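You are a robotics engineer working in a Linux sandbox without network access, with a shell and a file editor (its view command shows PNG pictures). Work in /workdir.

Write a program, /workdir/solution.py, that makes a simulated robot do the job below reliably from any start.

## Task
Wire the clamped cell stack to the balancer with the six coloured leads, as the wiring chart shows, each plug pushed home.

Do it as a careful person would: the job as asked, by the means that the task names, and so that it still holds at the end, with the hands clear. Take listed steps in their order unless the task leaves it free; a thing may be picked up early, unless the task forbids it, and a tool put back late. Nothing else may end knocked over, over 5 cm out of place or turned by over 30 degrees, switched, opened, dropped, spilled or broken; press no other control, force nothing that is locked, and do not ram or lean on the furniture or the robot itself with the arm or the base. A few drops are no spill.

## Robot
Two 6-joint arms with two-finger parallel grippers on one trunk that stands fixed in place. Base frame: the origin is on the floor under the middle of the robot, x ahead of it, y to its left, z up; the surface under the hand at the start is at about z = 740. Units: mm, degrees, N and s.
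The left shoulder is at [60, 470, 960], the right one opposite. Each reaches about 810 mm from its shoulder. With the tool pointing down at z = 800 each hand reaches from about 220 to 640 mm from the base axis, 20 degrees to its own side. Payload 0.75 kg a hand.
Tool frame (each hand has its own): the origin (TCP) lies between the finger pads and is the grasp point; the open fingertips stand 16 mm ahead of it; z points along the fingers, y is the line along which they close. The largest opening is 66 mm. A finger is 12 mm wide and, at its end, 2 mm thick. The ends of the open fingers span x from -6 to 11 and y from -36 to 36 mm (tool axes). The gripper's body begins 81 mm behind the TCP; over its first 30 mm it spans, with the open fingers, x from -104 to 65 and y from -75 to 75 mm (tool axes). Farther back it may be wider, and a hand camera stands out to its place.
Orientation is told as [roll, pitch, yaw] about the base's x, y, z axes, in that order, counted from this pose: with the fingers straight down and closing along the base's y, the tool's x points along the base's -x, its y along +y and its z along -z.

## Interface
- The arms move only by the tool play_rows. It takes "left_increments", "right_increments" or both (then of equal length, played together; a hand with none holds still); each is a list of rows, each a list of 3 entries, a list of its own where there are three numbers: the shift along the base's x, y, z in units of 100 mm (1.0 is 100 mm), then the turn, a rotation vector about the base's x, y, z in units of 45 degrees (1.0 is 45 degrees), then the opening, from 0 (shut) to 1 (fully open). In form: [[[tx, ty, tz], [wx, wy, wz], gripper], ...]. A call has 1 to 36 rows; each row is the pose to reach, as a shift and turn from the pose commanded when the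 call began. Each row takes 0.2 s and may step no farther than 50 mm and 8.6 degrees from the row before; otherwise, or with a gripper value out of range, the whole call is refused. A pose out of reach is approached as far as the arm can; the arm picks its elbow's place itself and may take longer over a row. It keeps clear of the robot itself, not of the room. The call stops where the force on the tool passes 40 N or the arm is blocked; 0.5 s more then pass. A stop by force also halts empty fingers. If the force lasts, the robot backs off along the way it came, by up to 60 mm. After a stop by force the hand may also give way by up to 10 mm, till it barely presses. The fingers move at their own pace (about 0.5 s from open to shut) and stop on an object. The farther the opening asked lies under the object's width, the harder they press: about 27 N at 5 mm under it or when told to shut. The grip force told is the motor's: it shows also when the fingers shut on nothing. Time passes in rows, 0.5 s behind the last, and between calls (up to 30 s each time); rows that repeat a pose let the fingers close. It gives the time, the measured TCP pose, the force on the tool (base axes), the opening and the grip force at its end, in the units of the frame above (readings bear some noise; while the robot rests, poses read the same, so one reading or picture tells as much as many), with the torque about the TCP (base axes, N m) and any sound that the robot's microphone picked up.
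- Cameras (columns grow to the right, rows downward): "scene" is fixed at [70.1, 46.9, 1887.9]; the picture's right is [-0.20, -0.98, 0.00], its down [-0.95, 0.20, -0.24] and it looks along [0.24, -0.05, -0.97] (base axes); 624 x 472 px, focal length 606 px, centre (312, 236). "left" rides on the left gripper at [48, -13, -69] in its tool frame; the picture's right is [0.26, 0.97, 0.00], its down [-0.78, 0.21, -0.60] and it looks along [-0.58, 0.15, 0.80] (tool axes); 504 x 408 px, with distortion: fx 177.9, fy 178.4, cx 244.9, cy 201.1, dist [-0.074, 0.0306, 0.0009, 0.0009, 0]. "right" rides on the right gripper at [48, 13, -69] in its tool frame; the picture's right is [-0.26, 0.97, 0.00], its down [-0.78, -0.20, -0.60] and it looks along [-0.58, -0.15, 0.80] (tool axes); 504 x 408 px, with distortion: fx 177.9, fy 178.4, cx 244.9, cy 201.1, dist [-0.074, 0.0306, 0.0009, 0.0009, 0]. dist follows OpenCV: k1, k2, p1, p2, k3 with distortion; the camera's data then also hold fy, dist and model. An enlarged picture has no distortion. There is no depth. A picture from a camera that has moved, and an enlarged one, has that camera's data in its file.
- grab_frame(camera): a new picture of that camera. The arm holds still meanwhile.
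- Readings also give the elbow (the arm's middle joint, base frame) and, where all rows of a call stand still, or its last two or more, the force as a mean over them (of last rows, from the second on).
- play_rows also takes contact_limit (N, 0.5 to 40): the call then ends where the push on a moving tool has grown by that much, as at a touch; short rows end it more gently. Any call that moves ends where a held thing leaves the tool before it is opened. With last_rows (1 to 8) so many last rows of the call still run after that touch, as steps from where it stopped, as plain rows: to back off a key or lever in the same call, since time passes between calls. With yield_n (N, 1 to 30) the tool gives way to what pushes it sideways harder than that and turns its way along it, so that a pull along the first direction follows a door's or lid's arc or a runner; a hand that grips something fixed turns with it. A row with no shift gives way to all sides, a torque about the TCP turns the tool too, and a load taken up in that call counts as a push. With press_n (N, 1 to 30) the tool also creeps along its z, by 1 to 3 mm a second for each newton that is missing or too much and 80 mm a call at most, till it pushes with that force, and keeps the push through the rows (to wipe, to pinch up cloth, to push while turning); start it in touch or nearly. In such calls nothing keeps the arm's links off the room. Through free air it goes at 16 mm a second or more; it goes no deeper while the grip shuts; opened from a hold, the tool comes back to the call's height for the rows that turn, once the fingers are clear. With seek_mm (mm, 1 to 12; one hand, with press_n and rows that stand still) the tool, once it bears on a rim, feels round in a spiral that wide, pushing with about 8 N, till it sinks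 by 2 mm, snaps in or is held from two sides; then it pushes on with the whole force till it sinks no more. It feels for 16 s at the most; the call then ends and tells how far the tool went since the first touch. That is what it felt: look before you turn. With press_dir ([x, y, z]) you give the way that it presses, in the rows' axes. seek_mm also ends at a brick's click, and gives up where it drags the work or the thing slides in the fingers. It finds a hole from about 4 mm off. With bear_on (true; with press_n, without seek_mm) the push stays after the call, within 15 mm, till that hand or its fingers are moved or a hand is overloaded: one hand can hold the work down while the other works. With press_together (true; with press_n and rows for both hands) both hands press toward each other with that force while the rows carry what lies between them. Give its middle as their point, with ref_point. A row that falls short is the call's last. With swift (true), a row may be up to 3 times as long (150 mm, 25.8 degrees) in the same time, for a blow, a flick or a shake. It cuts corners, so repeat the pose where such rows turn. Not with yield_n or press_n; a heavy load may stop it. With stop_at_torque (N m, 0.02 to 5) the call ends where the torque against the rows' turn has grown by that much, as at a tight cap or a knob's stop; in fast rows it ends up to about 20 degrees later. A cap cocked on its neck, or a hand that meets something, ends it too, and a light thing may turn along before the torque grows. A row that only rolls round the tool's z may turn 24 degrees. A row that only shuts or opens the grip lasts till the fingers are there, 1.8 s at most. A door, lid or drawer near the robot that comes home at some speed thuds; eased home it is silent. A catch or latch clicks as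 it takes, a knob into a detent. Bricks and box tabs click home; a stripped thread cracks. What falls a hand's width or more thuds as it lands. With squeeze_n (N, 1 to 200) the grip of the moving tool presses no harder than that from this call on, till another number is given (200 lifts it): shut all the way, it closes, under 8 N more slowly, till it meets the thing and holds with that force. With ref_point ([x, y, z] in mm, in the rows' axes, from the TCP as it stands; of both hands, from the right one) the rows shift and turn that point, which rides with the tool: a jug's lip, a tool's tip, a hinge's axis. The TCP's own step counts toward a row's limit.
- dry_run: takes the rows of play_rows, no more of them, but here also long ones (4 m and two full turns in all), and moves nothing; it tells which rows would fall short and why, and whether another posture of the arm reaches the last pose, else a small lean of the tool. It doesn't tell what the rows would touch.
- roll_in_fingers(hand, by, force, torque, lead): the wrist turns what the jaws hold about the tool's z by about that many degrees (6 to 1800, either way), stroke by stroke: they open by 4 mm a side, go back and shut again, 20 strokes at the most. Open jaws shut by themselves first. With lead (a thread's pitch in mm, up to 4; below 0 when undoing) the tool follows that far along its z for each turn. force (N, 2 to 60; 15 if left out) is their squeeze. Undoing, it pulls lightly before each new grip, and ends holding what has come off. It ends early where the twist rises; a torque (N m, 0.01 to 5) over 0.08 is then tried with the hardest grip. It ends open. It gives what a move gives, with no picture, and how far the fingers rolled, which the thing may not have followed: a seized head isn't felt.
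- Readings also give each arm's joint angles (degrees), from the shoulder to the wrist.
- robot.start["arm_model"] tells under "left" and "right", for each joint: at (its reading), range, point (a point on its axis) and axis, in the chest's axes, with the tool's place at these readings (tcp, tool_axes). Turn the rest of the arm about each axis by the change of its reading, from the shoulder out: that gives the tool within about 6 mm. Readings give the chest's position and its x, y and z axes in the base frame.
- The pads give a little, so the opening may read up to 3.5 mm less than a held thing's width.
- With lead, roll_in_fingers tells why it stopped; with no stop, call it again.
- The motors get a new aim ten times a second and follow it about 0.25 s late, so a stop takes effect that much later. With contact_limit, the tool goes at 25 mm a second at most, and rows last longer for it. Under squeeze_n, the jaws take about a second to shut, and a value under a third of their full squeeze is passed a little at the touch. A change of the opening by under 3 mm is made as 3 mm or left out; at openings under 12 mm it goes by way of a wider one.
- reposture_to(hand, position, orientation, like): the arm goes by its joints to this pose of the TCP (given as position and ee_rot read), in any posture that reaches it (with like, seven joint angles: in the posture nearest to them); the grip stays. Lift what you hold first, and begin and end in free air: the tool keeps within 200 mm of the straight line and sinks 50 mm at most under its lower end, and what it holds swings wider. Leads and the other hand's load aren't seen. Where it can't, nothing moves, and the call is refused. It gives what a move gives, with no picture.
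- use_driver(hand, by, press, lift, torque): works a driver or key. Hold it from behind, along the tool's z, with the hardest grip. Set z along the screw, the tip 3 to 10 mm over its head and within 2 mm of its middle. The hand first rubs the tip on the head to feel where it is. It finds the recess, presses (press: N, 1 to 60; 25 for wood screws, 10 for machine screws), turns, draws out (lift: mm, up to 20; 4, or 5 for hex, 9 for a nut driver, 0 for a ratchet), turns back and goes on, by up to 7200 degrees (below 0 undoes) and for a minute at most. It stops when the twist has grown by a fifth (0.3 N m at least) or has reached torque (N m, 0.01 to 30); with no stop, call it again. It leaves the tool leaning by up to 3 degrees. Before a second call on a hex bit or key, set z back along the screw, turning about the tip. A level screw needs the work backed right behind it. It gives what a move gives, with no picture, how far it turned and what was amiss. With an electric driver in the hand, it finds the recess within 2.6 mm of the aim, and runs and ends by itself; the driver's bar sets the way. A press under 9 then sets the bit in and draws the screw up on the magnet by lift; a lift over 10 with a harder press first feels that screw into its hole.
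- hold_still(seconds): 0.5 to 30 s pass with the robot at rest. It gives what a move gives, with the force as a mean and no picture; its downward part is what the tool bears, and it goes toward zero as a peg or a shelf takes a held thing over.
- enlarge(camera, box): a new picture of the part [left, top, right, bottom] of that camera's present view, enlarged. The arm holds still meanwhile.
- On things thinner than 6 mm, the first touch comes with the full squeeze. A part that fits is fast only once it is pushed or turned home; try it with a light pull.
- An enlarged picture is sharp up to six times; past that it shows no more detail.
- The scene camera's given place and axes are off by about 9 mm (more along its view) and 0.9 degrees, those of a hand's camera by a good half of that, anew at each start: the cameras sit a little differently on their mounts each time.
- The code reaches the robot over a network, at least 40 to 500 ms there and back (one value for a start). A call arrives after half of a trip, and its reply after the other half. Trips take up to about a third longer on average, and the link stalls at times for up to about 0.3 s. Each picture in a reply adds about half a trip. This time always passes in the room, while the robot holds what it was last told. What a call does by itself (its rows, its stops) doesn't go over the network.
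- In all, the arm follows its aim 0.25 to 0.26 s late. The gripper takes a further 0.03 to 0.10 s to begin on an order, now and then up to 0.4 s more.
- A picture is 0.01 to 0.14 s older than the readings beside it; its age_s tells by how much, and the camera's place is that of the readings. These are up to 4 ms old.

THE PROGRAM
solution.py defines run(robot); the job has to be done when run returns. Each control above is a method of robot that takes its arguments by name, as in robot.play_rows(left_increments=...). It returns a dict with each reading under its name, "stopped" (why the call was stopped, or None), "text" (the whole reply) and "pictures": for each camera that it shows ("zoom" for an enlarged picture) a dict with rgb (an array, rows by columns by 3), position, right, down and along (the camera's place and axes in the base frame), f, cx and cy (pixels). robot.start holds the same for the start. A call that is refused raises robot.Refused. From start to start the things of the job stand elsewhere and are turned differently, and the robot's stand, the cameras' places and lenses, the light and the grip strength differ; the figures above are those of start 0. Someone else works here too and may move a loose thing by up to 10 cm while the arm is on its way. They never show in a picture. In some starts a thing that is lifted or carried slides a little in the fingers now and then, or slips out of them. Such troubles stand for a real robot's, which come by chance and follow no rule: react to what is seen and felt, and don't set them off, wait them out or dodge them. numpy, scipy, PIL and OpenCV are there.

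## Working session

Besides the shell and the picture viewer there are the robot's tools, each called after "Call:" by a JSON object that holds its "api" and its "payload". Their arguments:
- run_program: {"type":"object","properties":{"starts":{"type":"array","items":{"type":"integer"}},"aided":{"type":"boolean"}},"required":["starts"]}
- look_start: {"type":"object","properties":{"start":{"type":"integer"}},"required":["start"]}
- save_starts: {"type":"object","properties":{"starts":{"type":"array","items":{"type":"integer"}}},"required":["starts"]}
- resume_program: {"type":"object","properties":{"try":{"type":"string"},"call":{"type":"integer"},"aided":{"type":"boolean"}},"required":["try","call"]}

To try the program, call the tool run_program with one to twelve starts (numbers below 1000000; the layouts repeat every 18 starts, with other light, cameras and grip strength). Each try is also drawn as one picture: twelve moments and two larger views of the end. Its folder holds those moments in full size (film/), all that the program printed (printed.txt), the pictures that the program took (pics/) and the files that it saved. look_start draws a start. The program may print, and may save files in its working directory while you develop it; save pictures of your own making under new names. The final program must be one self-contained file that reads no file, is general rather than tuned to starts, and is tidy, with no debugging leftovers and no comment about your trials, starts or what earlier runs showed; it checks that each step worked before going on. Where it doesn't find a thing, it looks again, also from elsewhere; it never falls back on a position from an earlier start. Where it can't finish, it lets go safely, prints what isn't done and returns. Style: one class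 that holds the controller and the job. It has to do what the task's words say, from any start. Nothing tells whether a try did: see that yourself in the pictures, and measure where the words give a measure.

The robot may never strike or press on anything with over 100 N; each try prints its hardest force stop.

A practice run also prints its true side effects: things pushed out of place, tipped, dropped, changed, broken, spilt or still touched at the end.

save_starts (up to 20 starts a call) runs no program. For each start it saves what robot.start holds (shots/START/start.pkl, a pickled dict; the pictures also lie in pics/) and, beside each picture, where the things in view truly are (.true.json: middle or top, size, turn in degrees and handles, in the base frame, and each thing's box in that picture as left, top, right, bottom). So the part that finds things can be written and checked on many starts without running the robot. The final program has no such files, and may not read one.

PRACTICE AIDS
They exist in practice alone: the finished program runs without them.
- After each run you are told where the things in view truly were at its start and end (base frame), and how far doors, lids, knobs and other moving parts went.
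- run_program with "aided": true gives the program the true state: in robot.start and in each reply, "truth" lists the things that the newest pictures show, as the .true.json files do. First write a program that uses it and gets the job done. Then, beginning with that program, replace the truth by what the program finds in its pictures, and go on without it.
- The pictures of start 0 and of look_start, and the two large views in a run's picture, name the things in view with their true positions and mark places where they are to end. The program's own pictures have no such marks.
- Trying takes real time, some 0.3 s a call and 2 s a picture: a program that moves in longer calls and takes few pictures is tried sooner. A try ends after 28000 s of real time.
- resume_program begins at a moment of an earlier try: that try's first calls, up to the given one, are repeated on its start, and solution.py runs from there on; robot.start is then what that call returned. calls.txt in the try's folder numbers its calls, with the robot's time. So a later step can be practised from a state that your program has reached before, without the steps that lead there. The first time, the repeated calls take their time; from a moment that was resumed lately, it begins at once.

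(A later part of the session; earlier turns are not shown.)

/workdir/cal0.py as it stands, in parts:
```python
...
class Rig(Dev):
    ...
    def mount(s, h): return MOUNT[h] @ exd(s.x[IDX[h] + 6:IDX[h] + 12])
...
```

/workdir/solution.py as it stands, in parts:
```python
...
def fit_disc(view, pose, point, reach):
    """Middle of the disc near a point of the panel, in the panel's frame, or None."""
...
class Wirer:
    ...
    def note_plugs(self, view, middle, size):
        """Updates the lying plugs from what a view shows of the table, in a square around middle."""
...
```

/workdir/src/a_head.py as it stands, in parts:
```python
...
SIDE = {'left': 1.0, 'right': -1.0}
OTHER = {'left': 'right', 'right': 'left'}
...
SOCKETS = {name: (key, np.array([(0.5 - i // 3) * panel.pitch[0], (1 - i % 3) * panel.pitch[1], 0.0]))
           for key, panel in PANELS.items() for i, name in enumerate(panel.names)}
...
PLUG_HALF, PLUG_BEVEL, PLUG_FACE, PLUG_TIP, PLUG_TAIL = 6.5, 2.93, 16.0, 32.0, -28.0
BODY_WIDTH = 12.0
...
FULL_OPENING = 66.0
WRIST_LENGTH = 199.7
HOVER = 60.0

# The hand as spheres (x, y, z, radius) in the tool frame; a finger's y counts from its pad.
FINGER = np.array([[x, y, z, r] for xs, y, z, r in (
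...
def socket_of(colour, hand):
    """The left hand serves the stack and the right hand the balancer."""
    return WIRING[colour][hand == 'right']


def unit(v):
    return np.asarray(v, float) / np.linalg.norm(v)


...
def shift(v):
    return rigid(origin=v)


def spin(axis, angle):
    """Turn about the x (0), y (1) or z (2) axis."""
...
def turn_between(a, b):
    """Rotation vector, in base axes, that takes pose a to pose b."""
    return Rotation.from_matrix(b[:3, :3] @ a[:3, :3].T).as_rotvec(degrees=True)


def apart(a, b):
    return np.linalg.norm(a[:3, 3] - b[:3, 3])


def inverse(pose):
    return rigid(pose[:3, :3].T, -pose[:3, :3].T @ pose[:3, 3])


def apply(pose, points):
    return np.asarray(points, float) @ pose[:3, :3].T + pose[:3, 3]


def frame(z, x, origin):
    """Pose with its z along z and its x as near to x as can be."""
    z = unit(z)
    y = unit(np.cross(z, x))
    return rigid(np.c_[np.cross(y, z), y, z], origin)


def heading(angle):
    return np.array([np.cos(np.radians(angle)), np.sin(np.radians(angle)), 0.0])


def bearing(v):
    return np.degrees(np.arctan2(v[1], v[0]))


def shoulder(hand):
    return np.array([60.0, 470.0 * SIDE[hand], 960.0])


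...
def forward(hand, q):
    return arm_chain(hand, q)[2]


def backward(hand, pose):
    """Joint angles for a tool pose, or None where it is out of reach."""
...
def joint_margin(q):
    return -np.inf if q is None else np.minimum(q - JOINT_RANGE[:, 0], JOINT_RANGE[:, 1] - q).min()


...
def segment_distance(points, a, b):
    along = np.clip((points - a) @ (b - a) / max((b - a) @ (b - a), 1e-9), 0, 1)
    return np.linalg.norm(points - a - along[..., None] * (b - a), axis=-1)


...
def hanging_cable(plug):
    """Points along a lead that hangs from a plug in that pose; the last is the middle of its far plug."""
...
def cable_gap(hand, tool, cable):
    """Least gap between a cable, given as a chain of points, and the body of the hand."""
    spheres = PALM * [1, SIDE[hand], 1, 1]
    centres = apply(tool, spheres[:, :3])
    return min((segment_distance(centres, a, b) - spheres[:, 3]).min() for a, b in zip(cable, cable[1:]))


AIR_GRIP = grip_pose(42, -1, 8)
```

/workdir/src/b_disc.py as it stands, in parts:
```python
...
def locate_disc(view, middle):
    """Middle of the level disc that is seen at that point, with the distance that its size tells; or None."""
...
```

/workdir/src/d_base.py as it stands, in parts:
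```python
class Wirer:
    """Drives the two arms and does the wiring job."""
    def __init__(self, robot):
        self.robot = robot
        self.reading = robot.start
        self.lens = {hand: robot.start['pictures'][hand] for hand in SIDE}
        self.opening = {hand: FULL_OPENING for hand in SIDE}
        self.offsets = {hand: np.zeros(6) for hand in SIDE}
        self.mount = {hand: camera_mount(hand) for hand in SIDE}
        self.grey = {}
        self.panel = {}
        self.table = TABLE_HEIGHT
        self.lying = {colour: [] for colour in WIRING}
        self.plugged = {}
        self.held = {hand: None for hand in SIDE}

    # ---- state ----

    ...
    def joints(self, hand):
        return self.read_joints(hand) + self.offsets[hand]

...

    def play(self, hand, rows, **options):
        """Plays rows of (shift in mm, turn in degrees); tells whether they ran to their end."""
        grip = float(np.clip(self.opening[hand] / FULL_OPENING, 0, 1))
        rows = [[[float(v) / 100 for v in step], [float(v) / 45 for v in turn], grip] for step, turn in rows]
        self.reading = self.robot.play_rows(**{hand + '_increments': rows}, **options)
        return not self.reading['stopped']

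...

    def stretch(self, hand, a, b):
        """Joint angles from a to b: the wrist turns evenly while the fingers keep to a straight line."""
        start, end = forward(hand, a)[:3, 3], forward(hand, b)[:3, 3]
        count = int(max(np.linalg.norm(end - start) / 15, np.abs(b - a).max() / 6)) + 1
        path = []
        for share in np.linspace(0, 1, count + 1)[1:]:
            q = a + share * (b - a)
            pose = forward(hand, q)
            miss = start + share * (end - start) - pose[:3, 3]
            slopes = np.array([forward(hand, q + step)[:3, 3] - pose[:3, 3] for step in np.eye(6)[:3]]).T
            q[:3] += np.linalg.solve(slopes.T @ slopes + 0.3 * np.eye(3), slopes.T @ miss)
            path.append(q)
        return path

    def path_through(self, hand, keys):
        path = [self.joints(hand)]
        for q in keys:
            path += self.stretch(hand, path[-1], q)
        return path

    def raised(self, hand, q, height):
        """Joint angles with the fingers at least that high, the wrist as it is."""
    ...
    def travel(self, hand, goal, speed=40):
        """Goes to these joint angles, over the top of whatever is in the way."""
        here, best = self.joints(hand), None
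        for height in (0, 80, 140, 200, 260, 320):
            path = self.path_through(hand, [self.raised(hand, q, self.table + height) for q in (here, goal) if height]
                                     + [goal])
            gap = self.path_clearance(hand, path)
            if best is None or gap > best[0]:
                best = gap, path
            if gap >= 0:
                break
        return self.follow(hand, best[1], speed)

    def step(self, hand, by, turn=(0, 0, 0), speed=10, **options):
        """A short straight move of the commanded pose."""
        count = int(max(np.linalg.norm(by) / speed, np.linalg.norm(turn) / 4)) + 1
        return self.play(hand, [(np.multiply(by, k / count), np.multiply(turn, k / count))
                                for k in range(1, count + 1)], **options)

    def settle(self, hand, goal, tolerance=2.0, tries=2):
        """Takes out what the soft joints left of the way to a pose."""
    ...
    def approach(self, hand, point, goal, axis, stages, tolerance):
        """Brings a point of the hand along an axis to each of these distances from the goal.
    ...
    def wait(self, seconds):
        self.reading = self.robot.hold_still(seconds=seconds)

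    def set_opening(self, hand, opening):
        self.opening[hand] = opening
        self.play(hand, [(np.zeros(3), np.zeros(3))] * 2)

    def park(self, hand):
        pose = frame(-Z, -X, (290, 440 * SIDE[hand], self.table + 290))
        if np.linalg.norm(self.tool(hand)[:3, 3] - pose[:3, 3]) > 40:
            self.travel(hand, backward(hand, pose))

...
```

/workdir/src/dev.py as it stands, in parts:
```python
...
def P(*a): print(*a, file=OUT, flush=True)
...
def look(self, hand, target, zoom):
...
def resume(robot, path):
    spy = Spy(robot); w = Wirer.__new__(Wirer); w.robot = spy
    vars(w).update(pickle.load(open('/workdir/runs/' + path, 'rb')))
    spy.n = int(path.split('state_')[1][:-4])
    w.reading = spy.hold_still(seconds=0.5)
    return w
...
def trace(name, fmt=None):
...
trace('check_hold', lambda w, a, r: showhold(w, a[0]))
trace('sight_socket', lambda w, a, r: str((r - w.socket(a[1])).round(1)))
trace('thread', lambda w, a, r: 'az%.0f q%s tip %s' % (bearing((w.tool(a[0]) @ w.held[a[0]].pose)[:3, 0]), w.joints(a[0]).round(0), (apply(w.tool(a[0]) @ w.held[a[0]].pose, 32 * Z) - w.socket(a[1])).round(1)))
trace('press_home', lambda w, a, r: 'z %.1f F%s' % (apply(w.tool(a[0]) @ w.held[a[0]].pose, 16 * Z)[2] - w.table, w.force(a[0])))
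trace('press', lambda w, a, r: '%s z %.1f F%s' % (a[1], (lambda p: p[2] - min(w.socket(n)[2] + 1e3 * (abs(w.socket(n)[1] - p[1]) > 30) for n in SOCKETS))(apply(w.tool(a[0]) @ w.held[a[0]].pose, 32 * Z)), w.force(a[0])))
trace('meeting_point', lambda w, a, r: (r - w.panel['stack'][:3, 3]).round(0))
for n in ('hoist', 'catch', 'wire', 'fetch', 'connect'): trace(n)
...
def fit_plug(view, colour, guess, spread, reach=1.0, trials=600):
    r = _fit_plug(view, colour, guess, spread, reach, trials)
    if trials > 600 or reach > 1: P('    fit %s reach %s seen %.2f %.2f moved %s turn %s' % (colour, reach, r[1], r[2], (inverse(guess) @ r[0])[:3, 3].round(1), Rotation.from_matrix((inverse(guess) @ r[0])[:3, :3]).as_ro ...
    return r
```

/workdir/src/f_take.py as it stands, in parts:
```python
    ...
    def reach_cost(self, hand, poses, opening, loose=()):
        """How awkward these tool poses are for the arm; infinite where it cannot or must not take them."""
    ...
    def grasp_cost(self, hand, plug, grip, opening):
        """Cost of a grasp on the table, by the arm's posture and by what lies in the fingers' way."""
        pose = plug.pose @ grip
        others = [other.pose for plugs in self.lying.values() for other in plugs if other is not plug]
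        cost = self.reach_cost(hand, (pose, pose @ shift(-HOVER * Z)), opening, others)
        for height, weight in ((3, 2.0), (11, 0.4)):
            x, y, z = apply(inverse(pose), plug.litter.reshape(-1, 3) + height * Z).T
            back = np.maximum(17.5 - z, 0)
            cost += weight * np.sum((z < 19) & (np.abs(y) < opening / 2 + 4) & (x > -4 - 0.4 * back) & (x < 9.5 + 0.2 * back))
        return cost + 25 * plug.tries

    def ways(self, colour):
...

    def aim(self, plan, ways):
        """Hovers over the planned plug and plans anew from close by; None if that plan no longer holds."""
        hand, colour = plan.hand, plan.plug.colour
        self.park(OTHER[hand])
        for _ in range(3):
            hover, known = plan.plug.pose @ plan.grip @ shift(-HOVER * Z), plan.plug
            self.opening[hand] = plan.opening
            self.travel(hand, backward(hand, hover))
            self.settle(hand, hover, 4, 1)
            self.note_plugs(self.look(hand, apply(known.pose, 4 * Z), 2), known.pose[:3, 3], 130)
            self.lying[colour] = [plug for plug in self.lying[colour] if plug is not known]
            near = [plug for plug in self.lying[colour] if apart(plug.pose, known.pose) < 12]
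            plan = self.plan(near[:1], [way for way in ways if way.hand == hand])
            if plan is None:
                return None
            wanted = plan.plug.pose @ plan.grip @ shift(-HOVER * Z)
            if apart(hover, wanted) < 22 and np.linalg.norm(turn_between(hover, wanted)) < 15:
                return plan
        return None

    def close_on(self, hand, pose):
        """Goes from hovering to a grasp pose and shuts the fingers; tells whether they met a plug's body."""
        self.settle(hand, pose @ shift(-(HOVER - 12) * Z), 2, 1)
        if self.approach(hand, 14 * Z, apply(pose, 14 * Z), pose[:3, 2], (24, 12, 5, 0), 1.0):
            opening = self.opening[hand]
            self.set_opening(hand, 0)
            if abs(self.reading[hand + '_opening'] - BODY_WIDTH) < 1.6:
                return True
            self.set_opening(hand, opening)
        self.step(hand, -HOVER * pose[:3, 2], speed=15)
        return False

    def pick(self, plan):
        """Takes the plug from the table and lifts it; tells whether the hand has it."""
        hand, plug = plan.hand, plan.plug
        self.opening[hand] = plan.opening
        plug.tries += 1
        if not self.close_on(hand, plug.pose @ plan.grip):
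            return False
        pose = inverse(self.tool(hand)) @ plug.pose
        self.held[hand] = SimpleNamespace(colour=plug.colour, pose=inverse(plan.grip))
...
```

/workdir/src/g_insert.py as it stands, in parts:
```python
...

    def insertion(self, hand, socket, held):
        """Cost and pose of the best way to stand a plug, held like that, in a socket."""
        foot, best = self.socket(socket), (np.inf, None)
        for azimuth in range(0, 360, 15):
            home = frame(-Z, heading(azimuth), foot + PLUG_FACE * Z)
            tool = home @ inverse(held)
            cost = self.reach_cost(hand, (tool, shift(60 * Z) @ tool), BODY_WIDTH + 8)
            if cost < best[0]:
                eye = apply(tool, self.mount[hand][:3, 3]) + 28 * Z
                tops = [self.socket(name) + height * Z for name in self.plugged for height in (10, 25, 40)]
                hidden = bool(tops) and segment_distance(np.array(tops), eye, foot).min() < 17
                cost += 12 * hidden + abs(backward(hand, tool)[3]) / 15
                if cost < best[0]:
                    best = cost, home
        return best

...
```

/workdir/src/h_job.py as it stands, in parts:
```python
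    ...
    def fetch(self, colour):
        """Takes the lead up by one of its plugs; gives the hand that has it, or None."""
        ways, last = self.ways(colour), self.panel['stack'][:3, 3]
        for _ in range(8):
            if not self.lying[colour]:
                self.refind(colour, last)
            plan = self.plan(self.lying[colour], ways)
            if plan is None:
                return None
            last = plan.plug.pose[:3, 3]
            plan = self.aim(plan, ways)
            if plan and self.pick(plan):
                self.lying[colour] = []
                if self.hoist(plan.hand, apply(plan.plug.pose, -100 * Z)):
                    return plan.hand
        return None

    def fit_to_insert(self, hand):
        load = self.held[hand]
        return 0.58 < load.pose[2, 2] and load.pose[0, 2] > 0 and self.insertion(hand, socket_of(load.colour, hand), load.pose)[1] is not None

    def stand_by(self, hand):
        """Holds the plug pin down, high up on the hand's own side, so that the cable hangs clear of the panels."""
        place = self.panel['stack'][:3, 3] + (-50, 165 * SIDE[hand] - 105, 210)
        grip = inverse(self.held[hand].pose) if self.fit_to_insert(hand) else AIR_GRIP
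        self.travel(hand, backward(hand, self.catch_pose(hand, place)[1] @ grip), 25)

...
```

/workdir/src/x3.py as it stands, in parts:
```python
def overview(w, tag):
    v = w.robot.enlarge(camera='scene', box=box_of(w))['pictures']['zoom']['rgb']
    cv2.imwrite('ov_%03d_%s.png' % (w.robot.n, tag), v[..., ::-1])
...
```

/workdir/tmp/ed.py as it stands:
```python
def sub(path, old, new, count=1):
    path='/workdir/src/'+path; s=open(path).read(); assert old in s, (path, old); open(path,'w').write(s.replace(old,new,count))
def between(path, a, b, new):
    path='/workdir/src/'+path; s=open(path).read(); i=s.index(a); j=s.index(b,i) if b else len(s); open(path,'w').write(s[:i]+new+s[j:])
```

```bash
cd /workdir; python3 - <<'E'
exec(open('tmp/ed.py').read())
between('d_base.py','    def play(self','    def stretch(','''    def play(self, moves, **options):
        """Plays rows of (shift in mm, turn in degrees) for one hand or both; tells whether they ran to their end."""
        for hand, rows in moves.items():
            grip = float(np.clip(self.opening[hand] / FULL_OPENING, 0, 1))
            options[hand + '_increments'] = [[[float(v) / 100 for v in step], [float(v) / 45 for v in turn], grip]
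                                             for step, turn in rows]
        self.reading = self.robot.play_rows(**options)
        self.snapped |= 'snap' in self.reading['text']
        return not self.reading['stopped']

    def follow(self, paths, speed):
        """Moves each of these hands through a dense list of joint angles that begins where its arm is."""
        progress = {}
        for hand, path in paths.items():
            poses = [forward(hand, q - self.offsets[hand]) for q in path]
            costs = [max(apart(a, b) / speed, np.linalg.norm(turn_between(a, b)) / 7, np.abs(r - q).max() / 9, 1e-6)
                     for a, b, q, r in zip(poses, poses[1:], path, path[1:])]
            progress[hand] = np.r_[0, np.cumsum(costs)]
        count, poses = int(np.ceil(max(marks[-1] for marks in progress.values()))), {}
        for hand, path in paths.items():
            marks = np.linspace(0, progress[hand][-1], count + 1)
            poses[hand] = [forward(hand, q - self.offsets[hand]) for q in
                           np.array([np.interp(marks, progress[hand], column) for column in np.transpose(path)]).T]
        for first in range(0, count, 24):
            if not self.play({hand: [(pose[:3, 3] - way[first][:3, 3], turn_between(way[first], pose))
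                                     for pose in way[first + 1:first + 25]] for hand, way in poses.items()}):
                return False
        return True

''')
sub('d_base.py','return self.follow(hand, best[1], speed)','return self.follow({hand: best[1]}, speed)')
sub('d_base.py','''        return self.play(hand, [(np.multiply(by, k / count), np.multiply(turn, k / count))
                                for k in range(1, count + 1)], **options)''','''        return self.play({hand: [(np.multiply(by, k / count), np.multiply(turn, k / count))
                                 for k in range(1, count + 1)]}, **options)''')
sub('d_base.py','self.play(hand, [(np.zeros(3), np.zeros(3))] * 2)','self.play({hand: [STILL] * 2})')
sub('d_base.py',"        self.plugged = {}\n","        self.plugged = {}\n        self.misses = []\n        self.snapped = False\n")
sub('a_head.py',"HOVER = 60.0\n","HOVER = 60.0\nSTILL = (np.zeros(3), np.zeros(3))\n")
sub('f_take.py',"        return cost + 25 * plug.tries\n","""        return cost + sum(10 + 30 * (np.linalg.norm(turn_between(pose, missed)) < 12)
                          for missed in self.misses if apart(pose, missed) < 20)
""")
between('f_take.py','    def aim(self',None,'''    def aim(self, plan, ways):
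        """Hovers over the planned plug and plans anew from close by; None if that plan no longer holds."""
        hand, colour = plan.hand, plan.plug.colour
        self.park(OTHER[hand])
        for _ in range(3):
            hover, known = plan.plug.pose @ plan.grip @ shift(-HOVER * Z), plan.plug
            self.opening[hand] = plan.opening
            self.travel(hand, backward(hand, hover))
            self.settle(hand, hover, 4, 1)
            self.note_plugs(self.look(hand, apply(known.pose, 4 * Z), 2), known.pose[:3, 3], 130)
            self.lying[colour] = [plug for plug in self.lying[colour] if plug is not known]
            near = [plug for plug in self.lying[colour] if apart(plug.pose, known.pose) < 12]
            plan = self.plan(near[:1], [way for way in ways if way.hand == hand])
            if plan is None:
                break
            wanted = plan.plug.pose @ plan.grip @ shift(-HOVER * Z)
            if apart(hover, wanted) < 22 and np.linalg.norm(turn_between(hover, wanted)) < 15:
                return plan
        self.misses.append(hover @ shift(HOVER * Z))
        return None

    def close_on(self, hand, pose):
        """Goes from hovering to a grasp pose and shuts the fingers; tells whether they met a plug's body."""
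        self.settle(hand, pose @ shift(-(HOVER - 12) * Z), 2, 1)
        if self.approach(hand, 14 * Z, apply(pose, 14 * Z), pose[:3, 2], (24, 12, 5, 0), 1.0):
            opening = self.opening[hand]
            self.set_opening(hand, 0)
            if abs(self.reading[hand + '_opening'] - BODY_WIDTH) < 1.6:
                return True
            self.set_opening(hand, opening)
        self.step(hand, -HOVER * pose[:3, 2], speed=15)
        return False

    def grasp(self, hand, colour, plug, grip):
        """Takes hold of a plug that is in that pose; tells whether the hand has it."""
        if self.close_on(hand, plug @ grip):
            self.held[hand] = SimpleNamespace(colour=colour, pose=inverse(grip))
            self.held[hand].pose[[0, 2], 3] = (inverse(self.tool(hand)) @ plug)[[0, 2], 3]
        return self.holds(hand)

    def pick(self, plan):
        """Takes the plug from the table and lifts it; tells whether the hand has it."""
        hand, plug = plan.hand, plan.plug
        self.opening[hand] = plan.opening
        self.misses.append(plug.pose @ plan.grip)
        if not self.grasp(hand, plug.colour, plug.pose, plan.grip):
            return False
        self.lying[plug.colour] = []
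        self.step(hand, 70 * Z, speed=12)
        self.check_hold(hand)
        return self.holds(hand)

    def holds(self, hand):
        """Whether the fingers still have a plug between them."""
        if self.reading[hand + '_opening'] < BODY_WIDTH / 2:
            self.held[hand] = None
        return self.held[hand] is not None

    def check_hold(self, hand, view=None):
        """Sees how the plug sits in the fingers now; tells whether that could be made out."""
        load = self.held[hand]
        if self.holds(hand):
            view = view or self.look(hand, apply(self.tool(hand) @ load.pose, 12 * Z), 3)
            for reach in (0.4, 1, 2.5):
                fit = fit_plug(view, load.colour, view.tool @ load.pose, (1.2, 6, 1, 4, 0.7, 4), reach)
                if fit.body > 0.5 and fit.pin > 0.55 and fit.match > 0.45:
                    load.pose = inverse(view.tool) @ fit.pose
                    return True
        return False

    def let_go(self, hand, opening):
        """Opens the fingers and draws them back."""
        self.held[hand] = None
        self.set_opening(hand, opening)
        self.step(hand, -HOVER * self.tool(hand)[:3, 2], speed=12)

    # ---- taking the plug that hangs from the other hand ----

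    def hoist_postures(self, hand, end):
        """Ways to hold a lead up so that its far plug hangs at that point, as (cost, joint angles), the best first."""
        load, here, options = self.held[hand], self.joints(hand), []
        outward = bearing(end - shoulder(hand))
        for yaw, pitch, roll in itertools.product(range(-45, 46, 15), (-0.9, -0.5, -0.2, 0.1), range(-120, 121, 20)):
            pose = frame(heading(outward + yaw) + pitch * Z, -Z, (0, 0, 0)) @ spin(2, roll)
            plug = pose @ load.pose
            if -0.8 < plug[2, 2] < 0.3:
                cable = hanging_cable(plug)
                q = backward(hand, shift(end - cable[-1]) @ pose)
                if joint_margin(q) > 4 and cable_gap(hand, pose, cable) > 10:
                    options.append((60 / joint_margin(q) + 3 * abs(plug[2, 2]) + np.abs(q - here).max() / 40, q))
        return sorted(options, key=lambda option: option[0])

    def hoist_path(self, hand, postures, through=()):
        """Path to the best of these postures on which the hanging cable keeps off the hand."""
        paths = []
        for cost, q in postures[:12]:
            path = self.path_through(hand, [*through, q])
            poses = [forward(hand, q) for q in path[3::2]]
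            gaps = [cable_gap(hand, pose, hanging_cable(pose @ self.held[hand].pose)) for pose in poses]
            paths.append((cost - min(gaps + [0]), path))
        return min(paths, key=lambda option: option[0])[1]

    def level_posture(self, hand, point):
        """Cost and joint angles that hold the plug at a point, its cable rising clear of the hand."""
        options = [(np.inf, None)]
        for rise, yaw in itertools.product((90, 70, 50, 30, 10), range(-60, 61, 15)):
            ahead, c, s = heading(bearing(point - shoulder(hand)) + yaw), np.cos(np.radians(rise)), np.sin(np.radians(rise))
            pose = frame(-c * ahead - s * Z, c * Z - s * ahead, point) @ inverse(self.held[hand].pose)
            cost = self.reach_cost(hand, [pose], 45)
            if cost < np.inf:
                cost += (90 - rise) / 20 + abs(yaw) / 30 + np.abs(backward(hand, pose) - self.joints(hand)).max() / 60
                options.append((cost, backward(hand, pose)))
        return min(options, key=lambda option: option[0])

    def catch_pose(self, hand, plug):
        """Cost and pose, with x toward the hand, of a hanging plug as that hand had best take it."""
        options, tail = [(np.inf, None)], apply(plug, PLUG_TAIL * Z)
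        for yaw in range(-75, 76, 15):
            pose = frame(plug[:3, 2], heading(bearing(shoulder(hand) - plug[:3, 3]) + yaw), plug[:3, 3])
            grasp = pose @ AIR_GRIP
            cost = self.reach_cost(hand, [grasp @ shift(-d * Z) for d in (-5, HOVER + 20)], 45)
            if cost < np.inf:
                cost += max(2 - cable_gap(hand, grasp, [tail, tail + 400 * Z]), 0) / 2 + abs(yaw) / 40
                cost += 6 * abs((pose[:3, 0] @ plug[:3, 0]) * (pose[:3, 0] @ plug[:3, 1]))
                options.append((cost + np.linalg.norm(turn_between(self.tool(hand), grasp)) / 15, pose))
        return min(options, key=lambda option: option[0])

    def meeting_point(self, holder):
        """Where a lead's end can hang for the other hand to take, with the holder's postures for it."""
        options = []
        for side, height in itertools.product(range(-50, 151, 50), (170, 200)):
            end = np.array([self.panel['stack'][0, 3] - 95, side * SIDE[holder], self.table + height])
            postures = self.hoist_postures(holder, end)
            if postures:
                options.append((postures[0][0] + self.catch_pose(OTHER[holder], frame(-Z, X, end))[0] - height / 30, end, postures))
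        return min(options, key=lambda option: option[0])[1:]

    def hoist(self, hand, over):
        """Lifts the held lead clear of the table, over that point; tells whether the hand still has it."""
        for height in (200, 170, 130, 80):
            postures = self.hoist_postures(hand, np.r_[over[:2], self.table + height])
            if postures:
                self.follow({hand: self.hoist_path(hand, postures, [self.raised(hand, self.joints(hand), self.table + 220)])}, 25)
                break
        return self.holds(hand)

    def offer(self, hand):
        """Holds the hanging lead where the other hand can take its end."""
        self.follow({hand: self.hoist_path(hand, self.meeting_point(hand)[1])}, 20)
        self.wait(4)

    def catch(self, hand):
        """Takes the plug that hangs from the other hand; tells whether this hand has it."""
        holder = OTHER[hand]
        colour = self.held[holder].colour
        plug = frame(-Z, X, hanging_cable(self.tool(holder) @ self.held[holder].pose)[-1])
        distance, zoom = HOVER + 45, 1.8
        for _ in range(7):
            goal = self.catch_pose(hand, plug)[1]
            if goal is None or not self.holds(holder):
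                return False
            hover = goal @ AIR_GRIP @ shift(-distance * Z)
            if distance == HOVER and apart(hover, self.tool(hand)) < 14 and np.linalg.norm(turn_between(hover, self.tool(hand))) < 8:
                if self.grasp(hand, colour, goal, AIR_GRIP):
                    if self.check_hold(hand) and self.well_held(hand):
                        return True
                    self.let_go(hand, 45)
                self.wait(3)
            else:
                self.opening[hand] = 45
                self.travel(hand, backward(hand, hover))
            seen = find_loose_plug(self.look(hand, plug[:3, 3], zoom), colour, plug[:3, 3], 110)
            if seen is None:
                distance, zoom = HOVER + 45, 1.4
                self.wait(2)
            else:
                plug, distance, zoom = seen, HOVER, 2.4
        return False
''')
between('g_insert.py','    def insertion(',None,'''    def insertion(self, hand, socket, held, avoid=()):
        """Cost and pose of the best way to stand a plug, held like that, in a socket."""
        foot, best = self.socket(socket), (np.inf, None)
        for azimuth in range(0, 360, 15):
            home = frame(-Z, heading(azimuth), foot + PLUG_FACE * Z)
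            tool = home @ inverse(held)
            cost = self.reach_cost(hand, (tool, shift(60 * Z) @ tool), BODY_WIDTH + 8)
            if cost < best[0]:
                eye = apply(tool, self.mount[hand][:3, 3]) + 28 * Z
                tops = [self.socket(name) + height * Z for name in self.plugged for height in (10, 25, 40)]
                hidden = bool(tops) and segment_distance(np.array(tops), eye, foot).min() < 17
                cost += 12 * hidden + abs(backward(hand, tool)[3]) / 15
                cost += sum(20 * (other[:3, 0] @ home[:3, 0] > 0.9) for other in avoid)
                if cost < best[0]:
                    best = cost, home
        return best

    def well_held(self, hand):
        """Whether the plug sits in the fingers so that they can push it home."""
        load = self.held[hand]
        grip = inverse(load.pose)
        corner = apply(grip, (-2, 0, 17.5))
        return (grip[2, 0] > 0 and grip[2, 2] > 0.6 and corner[0] < -2.5 and -11 < corner[2] < 5
                and self.insertion(hand, socket_of(load.colour, hand), load.pose)[1] is not None)

    def sight_socket(self, hand, socket):
        """Looks at the held plug and the socket together; gives the socket's mouth, or None if either is unclear."""
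        key, point = SOCKETS[socket]
        panel = self.panel[key]
        view = self.look(hand, (self.socket(socket) + apply(self.tool(hand) @ self.held[hand].pose, 10 * Z)) / 2, 3)
        if not self.check_hold(hand, view):
            return None
        for reach in (4, 1.5):
            middle = fit_disc(view, panel, point, reach)
            if middle is None:
                return None
            panel = panel @ shift(middle - point)
        return locate_disc(view, apply(panel, point))

    def tip(self, hand):
        return apply(self.tool(hand) @ self.held[hand].pose, PLUG_TIP * Z)

    def lower(self, hand, mouth, heights):
        return self.approach(hand, apply(self.held[hand].pose, PLUG_TIP * Z), mouth, -Z, heights, 0.6)

    def thread(self, hand, socket, home):
        """Sets the held plug's pin into the socket's mouth; tells whether it went in."""
        load = self.held[hand]
        self.travel(hand, backward(hand, shift(62 * Z) @ home @ inverse(load.pose)), 30)
        self.settle(hand, shift(42 * Z) @ home @ inverse(load.pose), 1, 1)
        mouth = self.sight_socket(hand, socket)
        if mouth is None:
            return False
        self.settle(hand, frame(-Z, home[:3, 0], mouth + (PLUG_TIP + 16) * Z) @ inverse(load.pose), 1, 1)
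        self.lower(hand, mouth, (11, 7, 4.5))
        closer = self.sight_socket(hand, socket)
        if not self.holds(hand):
            return False
        mouth = mouth if closer is None else closer
        self.lower(hand, mouth, (2.5, 1.2))
        self.step(hand, -7 * Z, speed=2.5)
        self.press(hand, 12, 8)
        return self.holds(hand) and mouth[2] - self.tip(hand)[2] > 2.5

    def press(self, hand, force, rows, direction=-1):
        """Pushes straight down (or pulls up), giving way sideways."""
        self.play({hand: [STILL] * rows}, press_n=force, press_dir=[0, 0, direction], yield_n=1)

    def press_home(self, hand):
        """Pushes the threaded plug down firmly; tells whether it snapped in."""
        for force in (28, 30, 30):
            if not self.snapped:
                self.press(hand, force, 15)
            self.press(hand, 1, 8)
            if self.snapped:
                return True
        return False
''')
between('h_job.py','    def fit_to_insert(',None,'''    def stand_by(self):
        """Brings both held plugs high up on their own sides, so that the cable hangs clear of the panels."""
        goals = {hand: self.level_posture(hand, self.panel['stack'][:3, 3] + (-60, 175 * SIDE[hand] - 105, 210))[1]
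                 for hand in SIDE}
        self.follow({hand: self.path_through(hand, [q]) for hand, q in goals.items()}, 20)

    def change_over(self, hand):
        """The other hand takes over holding the lead up, while this one lowers its plug and lets it hang."""
        other = OTHER[hand]
        self.stand_by()
        if self.holds(hand) and self.holds(other):
            end, postures = self.meeting_point(other)
            low = self.level_posture(hand, end + 20 * Z + 40 * unit((shoulder(hand) - end) * [1, 1, 0]))[1]
            self.follow({other: self.hoist_path(other, postures), hand: self.path_through(hand, [low])}, 20)
            self.let_go(hand, 45)
            self.wait(3)

    def connect(self, hand):
        """Brings the held plug home in its socket and lets it go; tells whether that was done."""
        socket, tried = socket_of(self.held[hand].colour, hand), []
        for _ in range(4):
            if not (self.holds(hand) and self.well_held(hand)):
                return False
            home = self.insertion(hand, socket, self.held[hand].pose, tried[1:])[1]
            tried.append(home)
            self.snapped = False
            if self.thread(hand, socket, home) and self.press_home(hand):
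                self.plugged[socket] = self.tool(hand) @ self.held[hand].pose
                self.let_go(hand, 24)
                self.park(hand)
                return True
            self.step(hand, 40 * Z)
        return False

    def wire(self, colour):
        """Plugs in both ends of a lead."""
        holder = self.fetch(colour)
        if holder is None:
            return False
        self.offer(holder)
        if not self.catch(OTHER[holder]):
            return False
        if not (self.check_hold(holder) and self.well_held(holder)):
            self.change_over(holder)
            if not self.catch(holder):
                return False
        self.stand_by()
        return all(self.check_hold(hand) and self.connect(hand) for hand in SIDE)
''')
sub('h_job.py',"                self.lying[colour] = []\n                if self.hoist(plan.hand, apply(plan.plug.pose, -100 * Z)):\n                    return plan.hand","                if self.hoist(plan.hand, apply(plan.plug.pose, -100 * Z)):\n                    return plan.hand")
between('dev.py',"trace('sight_socket'","trace('press_home'","""trace('sight_socket', lambda w, a, r: '%s tip-m %s' % ((r - w.socket(a[1])).round(1), (w.tip(a[0]) - r).round(1)))
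_thread = Wirer.thread
def thread(w, h, s, home):
    r = _thread(w, h, s, home)
    if w.holds(h): P('   thread', s, r, 'az%.0f q%s tip %s tilt %s' % (bearing(home[:3, 0]), w.joints(h).round(0), (w.tip(h) - w.socket(s)).round(1), np.degrees((w.tool(h) @ w.held[h].pose)[:2, 2]).round(1)))
    if not r and w.holds(h): w.sight_socket(h, s)
    return r
Wirer.thread = thread
""")
between('dev.py',"trace('meeting_point'","def overview","""trace('meeting_point', lambda w, a, r: (r[0] - w.panel['stack'][:3, 3]).round(0))
for n in ('hoist', 'catch', 'wire', 'fetch', 'connect', 'change_over', 'stand_by'): trace(n)
_flp = find_loose_plug
def find_loose_plug(view, colour, middle, size):
    r = _flp(view, colour, middle, size)
    P('    [%d] loose' % view.n, None if r is None else '%s tilt %.0f' % ((r[:3, 3] - middle).round(0), np.degrees(np.arccos(-r[2, 2]))))
    return r
""")
sub('dev.py',"    vars(w).update(pickle.load","    w.misses = []; w.snapped = False\n    vars(w).update(pickle.load")
E
./mk2.sh x3.py; grep -n "tries\|self.play(hand\|self.follow(hand" solution.py
```

```text
690:    def settle(self, hand, goal, tolerance=2.0, tries=2):
692:        for _ in range(tries):Traceback (most recent call last):
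  File "<stdin>", line 358, in <module>
  File "<string>", line 4, in between
ValueError: substring not found
```

Call:
{"api": "run_program", "payload": {"starts": [2,3,6,0], "aided": true}}

```text
start 2: the program crashed; ended at 356 s after 238 calls; force stops 0; side effects: wi red lead a is still touched; wi red lead b is still touched; wi red lead a does not stay where it was left; picture: runs/025_start2/film.png
truly, at the start (base frame, mm): green lead middle [612.0, 274.0, 744.0]; green plug middle [474.0, 315.0, 747.0], turned -98.0 degrees; green plug middle [467.0, 271.0, 747.0], turned -98.0 degrees; white lead middle [463.0, 261.0, 743.0]; white plug middle [323.0, 223.0, 746.0], turned -66.0 degrees; white plug middle [341.0, 183.0, 746.0], turned -66.0 degrees; black lead middle [552.0, 93.0, 743.0]; black plug middle [423.0, 158.0, 746.0], turned -108.0 degrees; black plug middle [410.0, 116.0, 746.0], turned -108.0 degrees; blue lead middle [621.0, -353.0, 743.0]; blue plug middle [470.0, -335.0, 746.0], turned -87.0 degrees; blue plug middle [485.0, -384.0, 746.0], turned -91.0 degrees; red lead middle [478.0, -387.0, 743.0]; red plug middle [333.0, -393.0, 746.0], turned -79.0 degrees; red plug middle [342.0, -436.0, 746.0], turned -79.0 degrees; yellow lead middle [602.0, -473.0, 743.0]
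truly, at the end (base frame, mm): green lead middle [612.0, 274.0, 744.0]; green plug middle [474.0, 315.0, 747.0], turned -98.0 degrees; green plug middle [467.0, 271.0, 747.0], turned -98.0 degrees; white lead middle [463.0, 261.0, 743.0]; white plug middle [323.0, 223.0, 746.0], turned -66.0 degrees; white plug middle [341.0, 183.0, 746.0], turned -66.0 degrees; black lead middle [552.0, 93.0, 743.0]; black plug middle [423.0, 158.0, 746.0], turned -108.0 degrees; black plug middle [410.0, 116.0, 746.0], turned -108.0 degrees; blue lead middle [512.0, -142.0, 878.0]; blue plug middle [467.0, -65.0, 876.0], turned -154.0 degrees; blue plug middle [407.0, -170.0, 799.0], turned -57.0 degrees; red lead middle [487.0, -195.0, 1032.0]; red plug middle [408.0, -64.0, 933.0], turned -27.0 degrees; red plug middle [367.0, -300.0, 1073.0], turned -62.0 degrees; yellow lead middle [602.0, -473.0, 743.0]
Traceback (most recent call last):
  File "solution.py", line 1405, in run
    ok = w.wire(c)
  File "solution.py", line 1357, in g
    n0 = self.robot.n; t0 = time.process_time(); r = f(self, *a, **k)
                                                     ~^^^^^^^^^^^^^^^
  File "solution.py", line 1309, in wire
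    return all(self.check_hold(hand) and self.connect(hand) for hand in SIDE)
  File "solution.py", line 1309, in <genexpr>
    return all(self.check_hold(hand) and self.connect(hand) for hand in SIDE)
                                         ~~~~~~~~~~~~^^^^^^
  File "solution.py", line 1357, in g
    n0 = self.robot.n; t0 = time.process_time(); r = f(self, *a, **k)
                                                     ~^^^^^^^^^^^^^^^
  File "solution.py", line 1288, in connect
    if self.thread(hand, socket, home) and self.press_home(hand):
       ~~~~~~~~~~~^^^^^^^^^^^^^^^^^^^^
  File "solution.py", line 1376, in thread
    r = _thread(w, h, s, home)
  File "solution.py", line 1212, in thread
    mouth = self.sight_socket(hand, socket)
  File "solution.py", line 1357, in g
    n0 = self.robot.n; t0 = time.process_time(); r = f(self, *a, **k)
                                                     ~^^^^^^^^^^^^^^^
  File "solution.py", line 1192, in sight_socket
    if not self.check_hold(hand, view):
           ~~~~~~~~~~~~~~~^^^^^^^^^^^^
  File "solution.py", line 1357, in g
    n0 = self.robot.n; t0 = time.process_time(); r = f(self, *a, **k)
                                                     ~^^^^^^^^^^^^^^^
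  File "solution.py", line 1046, in check_hold
    fit = fit_plug(view, load.colour, view.tool @ load.pose, (1.2, 6, 1, 4, 0.7, 4), reach)
  File "solution.py", line 1388, in fit_plug
    if trials > 600 or reach > 1: P('    fit %s reach %s seen %.2f %.2f moved %s turn %s' % (colour, reach, r[1], r[2], (inverse(guess) @ r[0])[:3, 3].round(1), Rotation.from_matrix((inverse(guess) @ r[0])[:3, :3]).as_rotvec(degrees=True).round(0)))
                                                                                                            ~^^^
TypeError: 'types.SimpleNamespace' object is not subscriptable

start 3: the program ran to its end; ended at 623 s after 480 calls; force stops 0; side effects: wi black lead a is still touched; picture: runs/025_start3/film.png
truly, at the start (base frame, mm): green lead middle [455.0, 419.0, 743.0]; green plug middle [312.0, 440.0, 746.0], turned -90.0 degrees; green plug middle [312.0, 396.0, 746.0], turned -90.0 degrees; white lead middle [550.0, 364.0, 743.0]; white plug middle [415.0, 312.0, 746.0], turned -60.0 degrees; white plug middle [437.0, 273.0, 746.0], turned -60.0 degrees; black lead middle [453.0, 209.0, 743.0]; black plug middle [323.0, 204.0, 746.0], turned -97.0 degrees; black plug middle [318.0, 161.0, 746.0], turned -97.0 degrees; blue lead middle [522.0, -249.0, 743.0]; blue plug middle [379.0, -225.0, 746.0], turned -91.0 degrees; blue plug middle [378.0, -269.0, 746.0], turned -91.0 degrees; red lead middle [508.0, -346.0, 743.0]; red plug middle [368.0, -310.0, 746.0], turned -96.0 degrees; red plug middle [364.0, -354.0, 746.0], turned -96.0 degrees; yellow lead middle [449.0, -452.0, 743.0]
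truly, at the end (base frame, mm): green lead middle [455.0, 419.0, 743.0]; green plug middle [312.0, 440.0, 746.0], turned -90.0 degrees; green plug middle [312.0, 396.0, 746.0], turned -90.0 degrees; white lead middle [550.0, 364.0, 743.0]; white plug middle [415.0, 312.0, 746.0], turned -60.0 degrees; white plug middle [437.0, 273.0, 746.0], turned -60.0 degrees; black lead middle [337.0, -13.0, 1200.0]; black plug middle [278.0, -2.0, 1418.0], turned 30.0 degrees; black plug middle [355.0, -20.0, 954.0], turned 166.0 degrees; blue lead middle [464.0, -28.0, 833.0]; blue plug middle [467.0, 35.0, 876.0], turned -3.0 degrees; blue plug middle [407.0, -70.0, 799.0], turned -85.0 degrees; red lead middle [414.0, -24.0, 834.0]; red plug middle [407.0, 35.0, 876.0], turned -120.0 degrees; red plug middle [407.0, -115.0, 799.0], turned -104.0 degrees; yellow lead middle [507.0, 15.0, 860.0]

start 6: the program ran to its end; ended at 207 s after 108 calls; force stops 0; side effects: wi blue lead b is still touched; picture: runs/025_start6/film.png
truly, at the start (base frame, mm): green lead middle [497.0, 331.0, 743.0]; green plug middle [352.0, 336.0, 746.0], turned -83.0 degrees; green plug middle [357.0, 293.0, 746.0], turned -83.0 degrees; white lead middle [612.0, 215.0, 743.0]; white plug middle [469.0, 234.0, 746.0], turned -89.0 degrees; white plug middle [470.0, 190.0, 746.0], turned -89.0 degrees; black lead middle [494.0, 100.0, 743.0]; black plug middle [360.0, 122.0, 746.0], turned -106.0 degrees; black plug middle [348.0, 80.0, 746.0], turned -106.0 degrees; blue lead middle [487.0, -322.0, 744.0]; blue plug middle [366.0, -265.0, 746.0], turned -62.0 degrees; blue plug middle [386.0, -305.0, 746.0], turned -64.0 degrees; red lead middle [514.0, -357.0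, 743.0]; red plug middle [369.0, -360.0, 746.0], turned -80.0 degrees; red plug middle [377.0, -404.0, 746.0], turned -80.0 degrees; yellow lead middle [555.0, -478.0, 743.0]
truly, at the end (base frame, mm): green lead middle [497.0, 331.0, 743.0]; green plug middle [352.0, 336.0, 746.0], turned -83.0 degrees; green plug middle [357.0, 293.0, 746.0], turned -83.0 degrees; white lead middle [612.0, 215.0, 743.0]; white plug middle [469.0, 234.0, 746.0], turned -89.0 degrees; white plug middle [470.0, 190.0, 746.0], turned -89.0 degrees; black lead middle [494.0, 100.0, 743.0]; black plug middle [360.0, 122.0, 746.0], turned -106.0 degrees; black plug middle [348.0, 80.0, 746.0], turned -106.0 degrees; blue lead middle [367.0, -4.0, 1189.0]; blue plug middle [386.0, -8.0, 951.0], turned -5.0 degrees; blue plug middle [328.0, -2.0, 1421.0], turned 145.0 degrees; red lead middle [514.0, -357.0, 743.0]; red plug middle [369.0, -360.0, 746.0], turned -80.0 degrees; yellow lead middle [555.0, -478.0, 743.0]

start 0: the program ran to its end; ended at 161 s after 108 calls; force stops 0; side effects: wi blue lead b is still touched; wi blue lead a is still touched; wi blue lead is still touched; picture: runs/025_start0/film.png
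truly, at the start (base frame, mm): green lead middle [522.0, 424.0, 743.0]; green plug middle [378.0, 419.0, 746.0], turned -80.0 degrees; green plug middle [386.0, 376.0, 746.0], turned -80.0 degrees; white lead middle [504.0, 276.0, 745.0]; white plug middle [356.0, 283.0, 747.0], turned -84.0 degrees; white plug middle [369.0, 237.0, 746.0], turned -89.0 degrees; black lead middle [418.0, 254.0, 743.0]; black plug middle [278.0, 219.0, 746.0], turned -68.0 degrees; black plug middle [294.0, 179.0, 746.0], turned -71.0 degrees; blue lead middle [388.0, -277.0, 752.0]; blue plug middle [283.0, -229.0, 746.0], turned -79.0 degrees; blue plug middle [291.0, -273.0, 746.0], turned -80.0 degrees; red lead middle [560.0, -422.0, 743.0]; red plug middle [430.0, -359.0, 746.0], turned -107.0 degrees; red plug middle [417.0, -401.0, 746.0], turned -107.0 degrees; yellow lead middle [427.0, -349.0, 745.0]
truly, at the end (base frame, mm): green lead middle [522.0, 424.0, 743.0]; green plug middle [378.0, 419.0, 746.0], turned -80.0 degrees; green plug middle [386.0, 376.0, 746.0], turned -80.0 degrees; white lead middle [504.0, 276.0, 745.0]; white plug middle [356.0, 283.0, 747.0], turned -84.0 degrees; white plug middle [369.0, 237.0, 746.0], turned -89.0 degrees; black lead middle [418.0, 254.0, 743.0]; black plug middle [278.0, 219.0, 746.0], turned -68.0 degrees; black plug middle [294.0, 179.0, 746.0], turned -71.0 degrees; blue lead middle [273.0, 75.0, 1265.0]; blue plug middle [266.0, 62.0, 1018.0], turned -160.0 degrees; blue plug middle [287.0, 76.0, 1411.0], turned -9.0 degrees; red lead middle [560.0, -422.0, 743.0]; red plug middle [430.0, -359.0, 746.0], turned -107.0 degrees; red plug middle [417.0, -401.0, 746.0], turned -107.0 degrees; yellow lead middle [427.0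, -349.0, 744.0]
```

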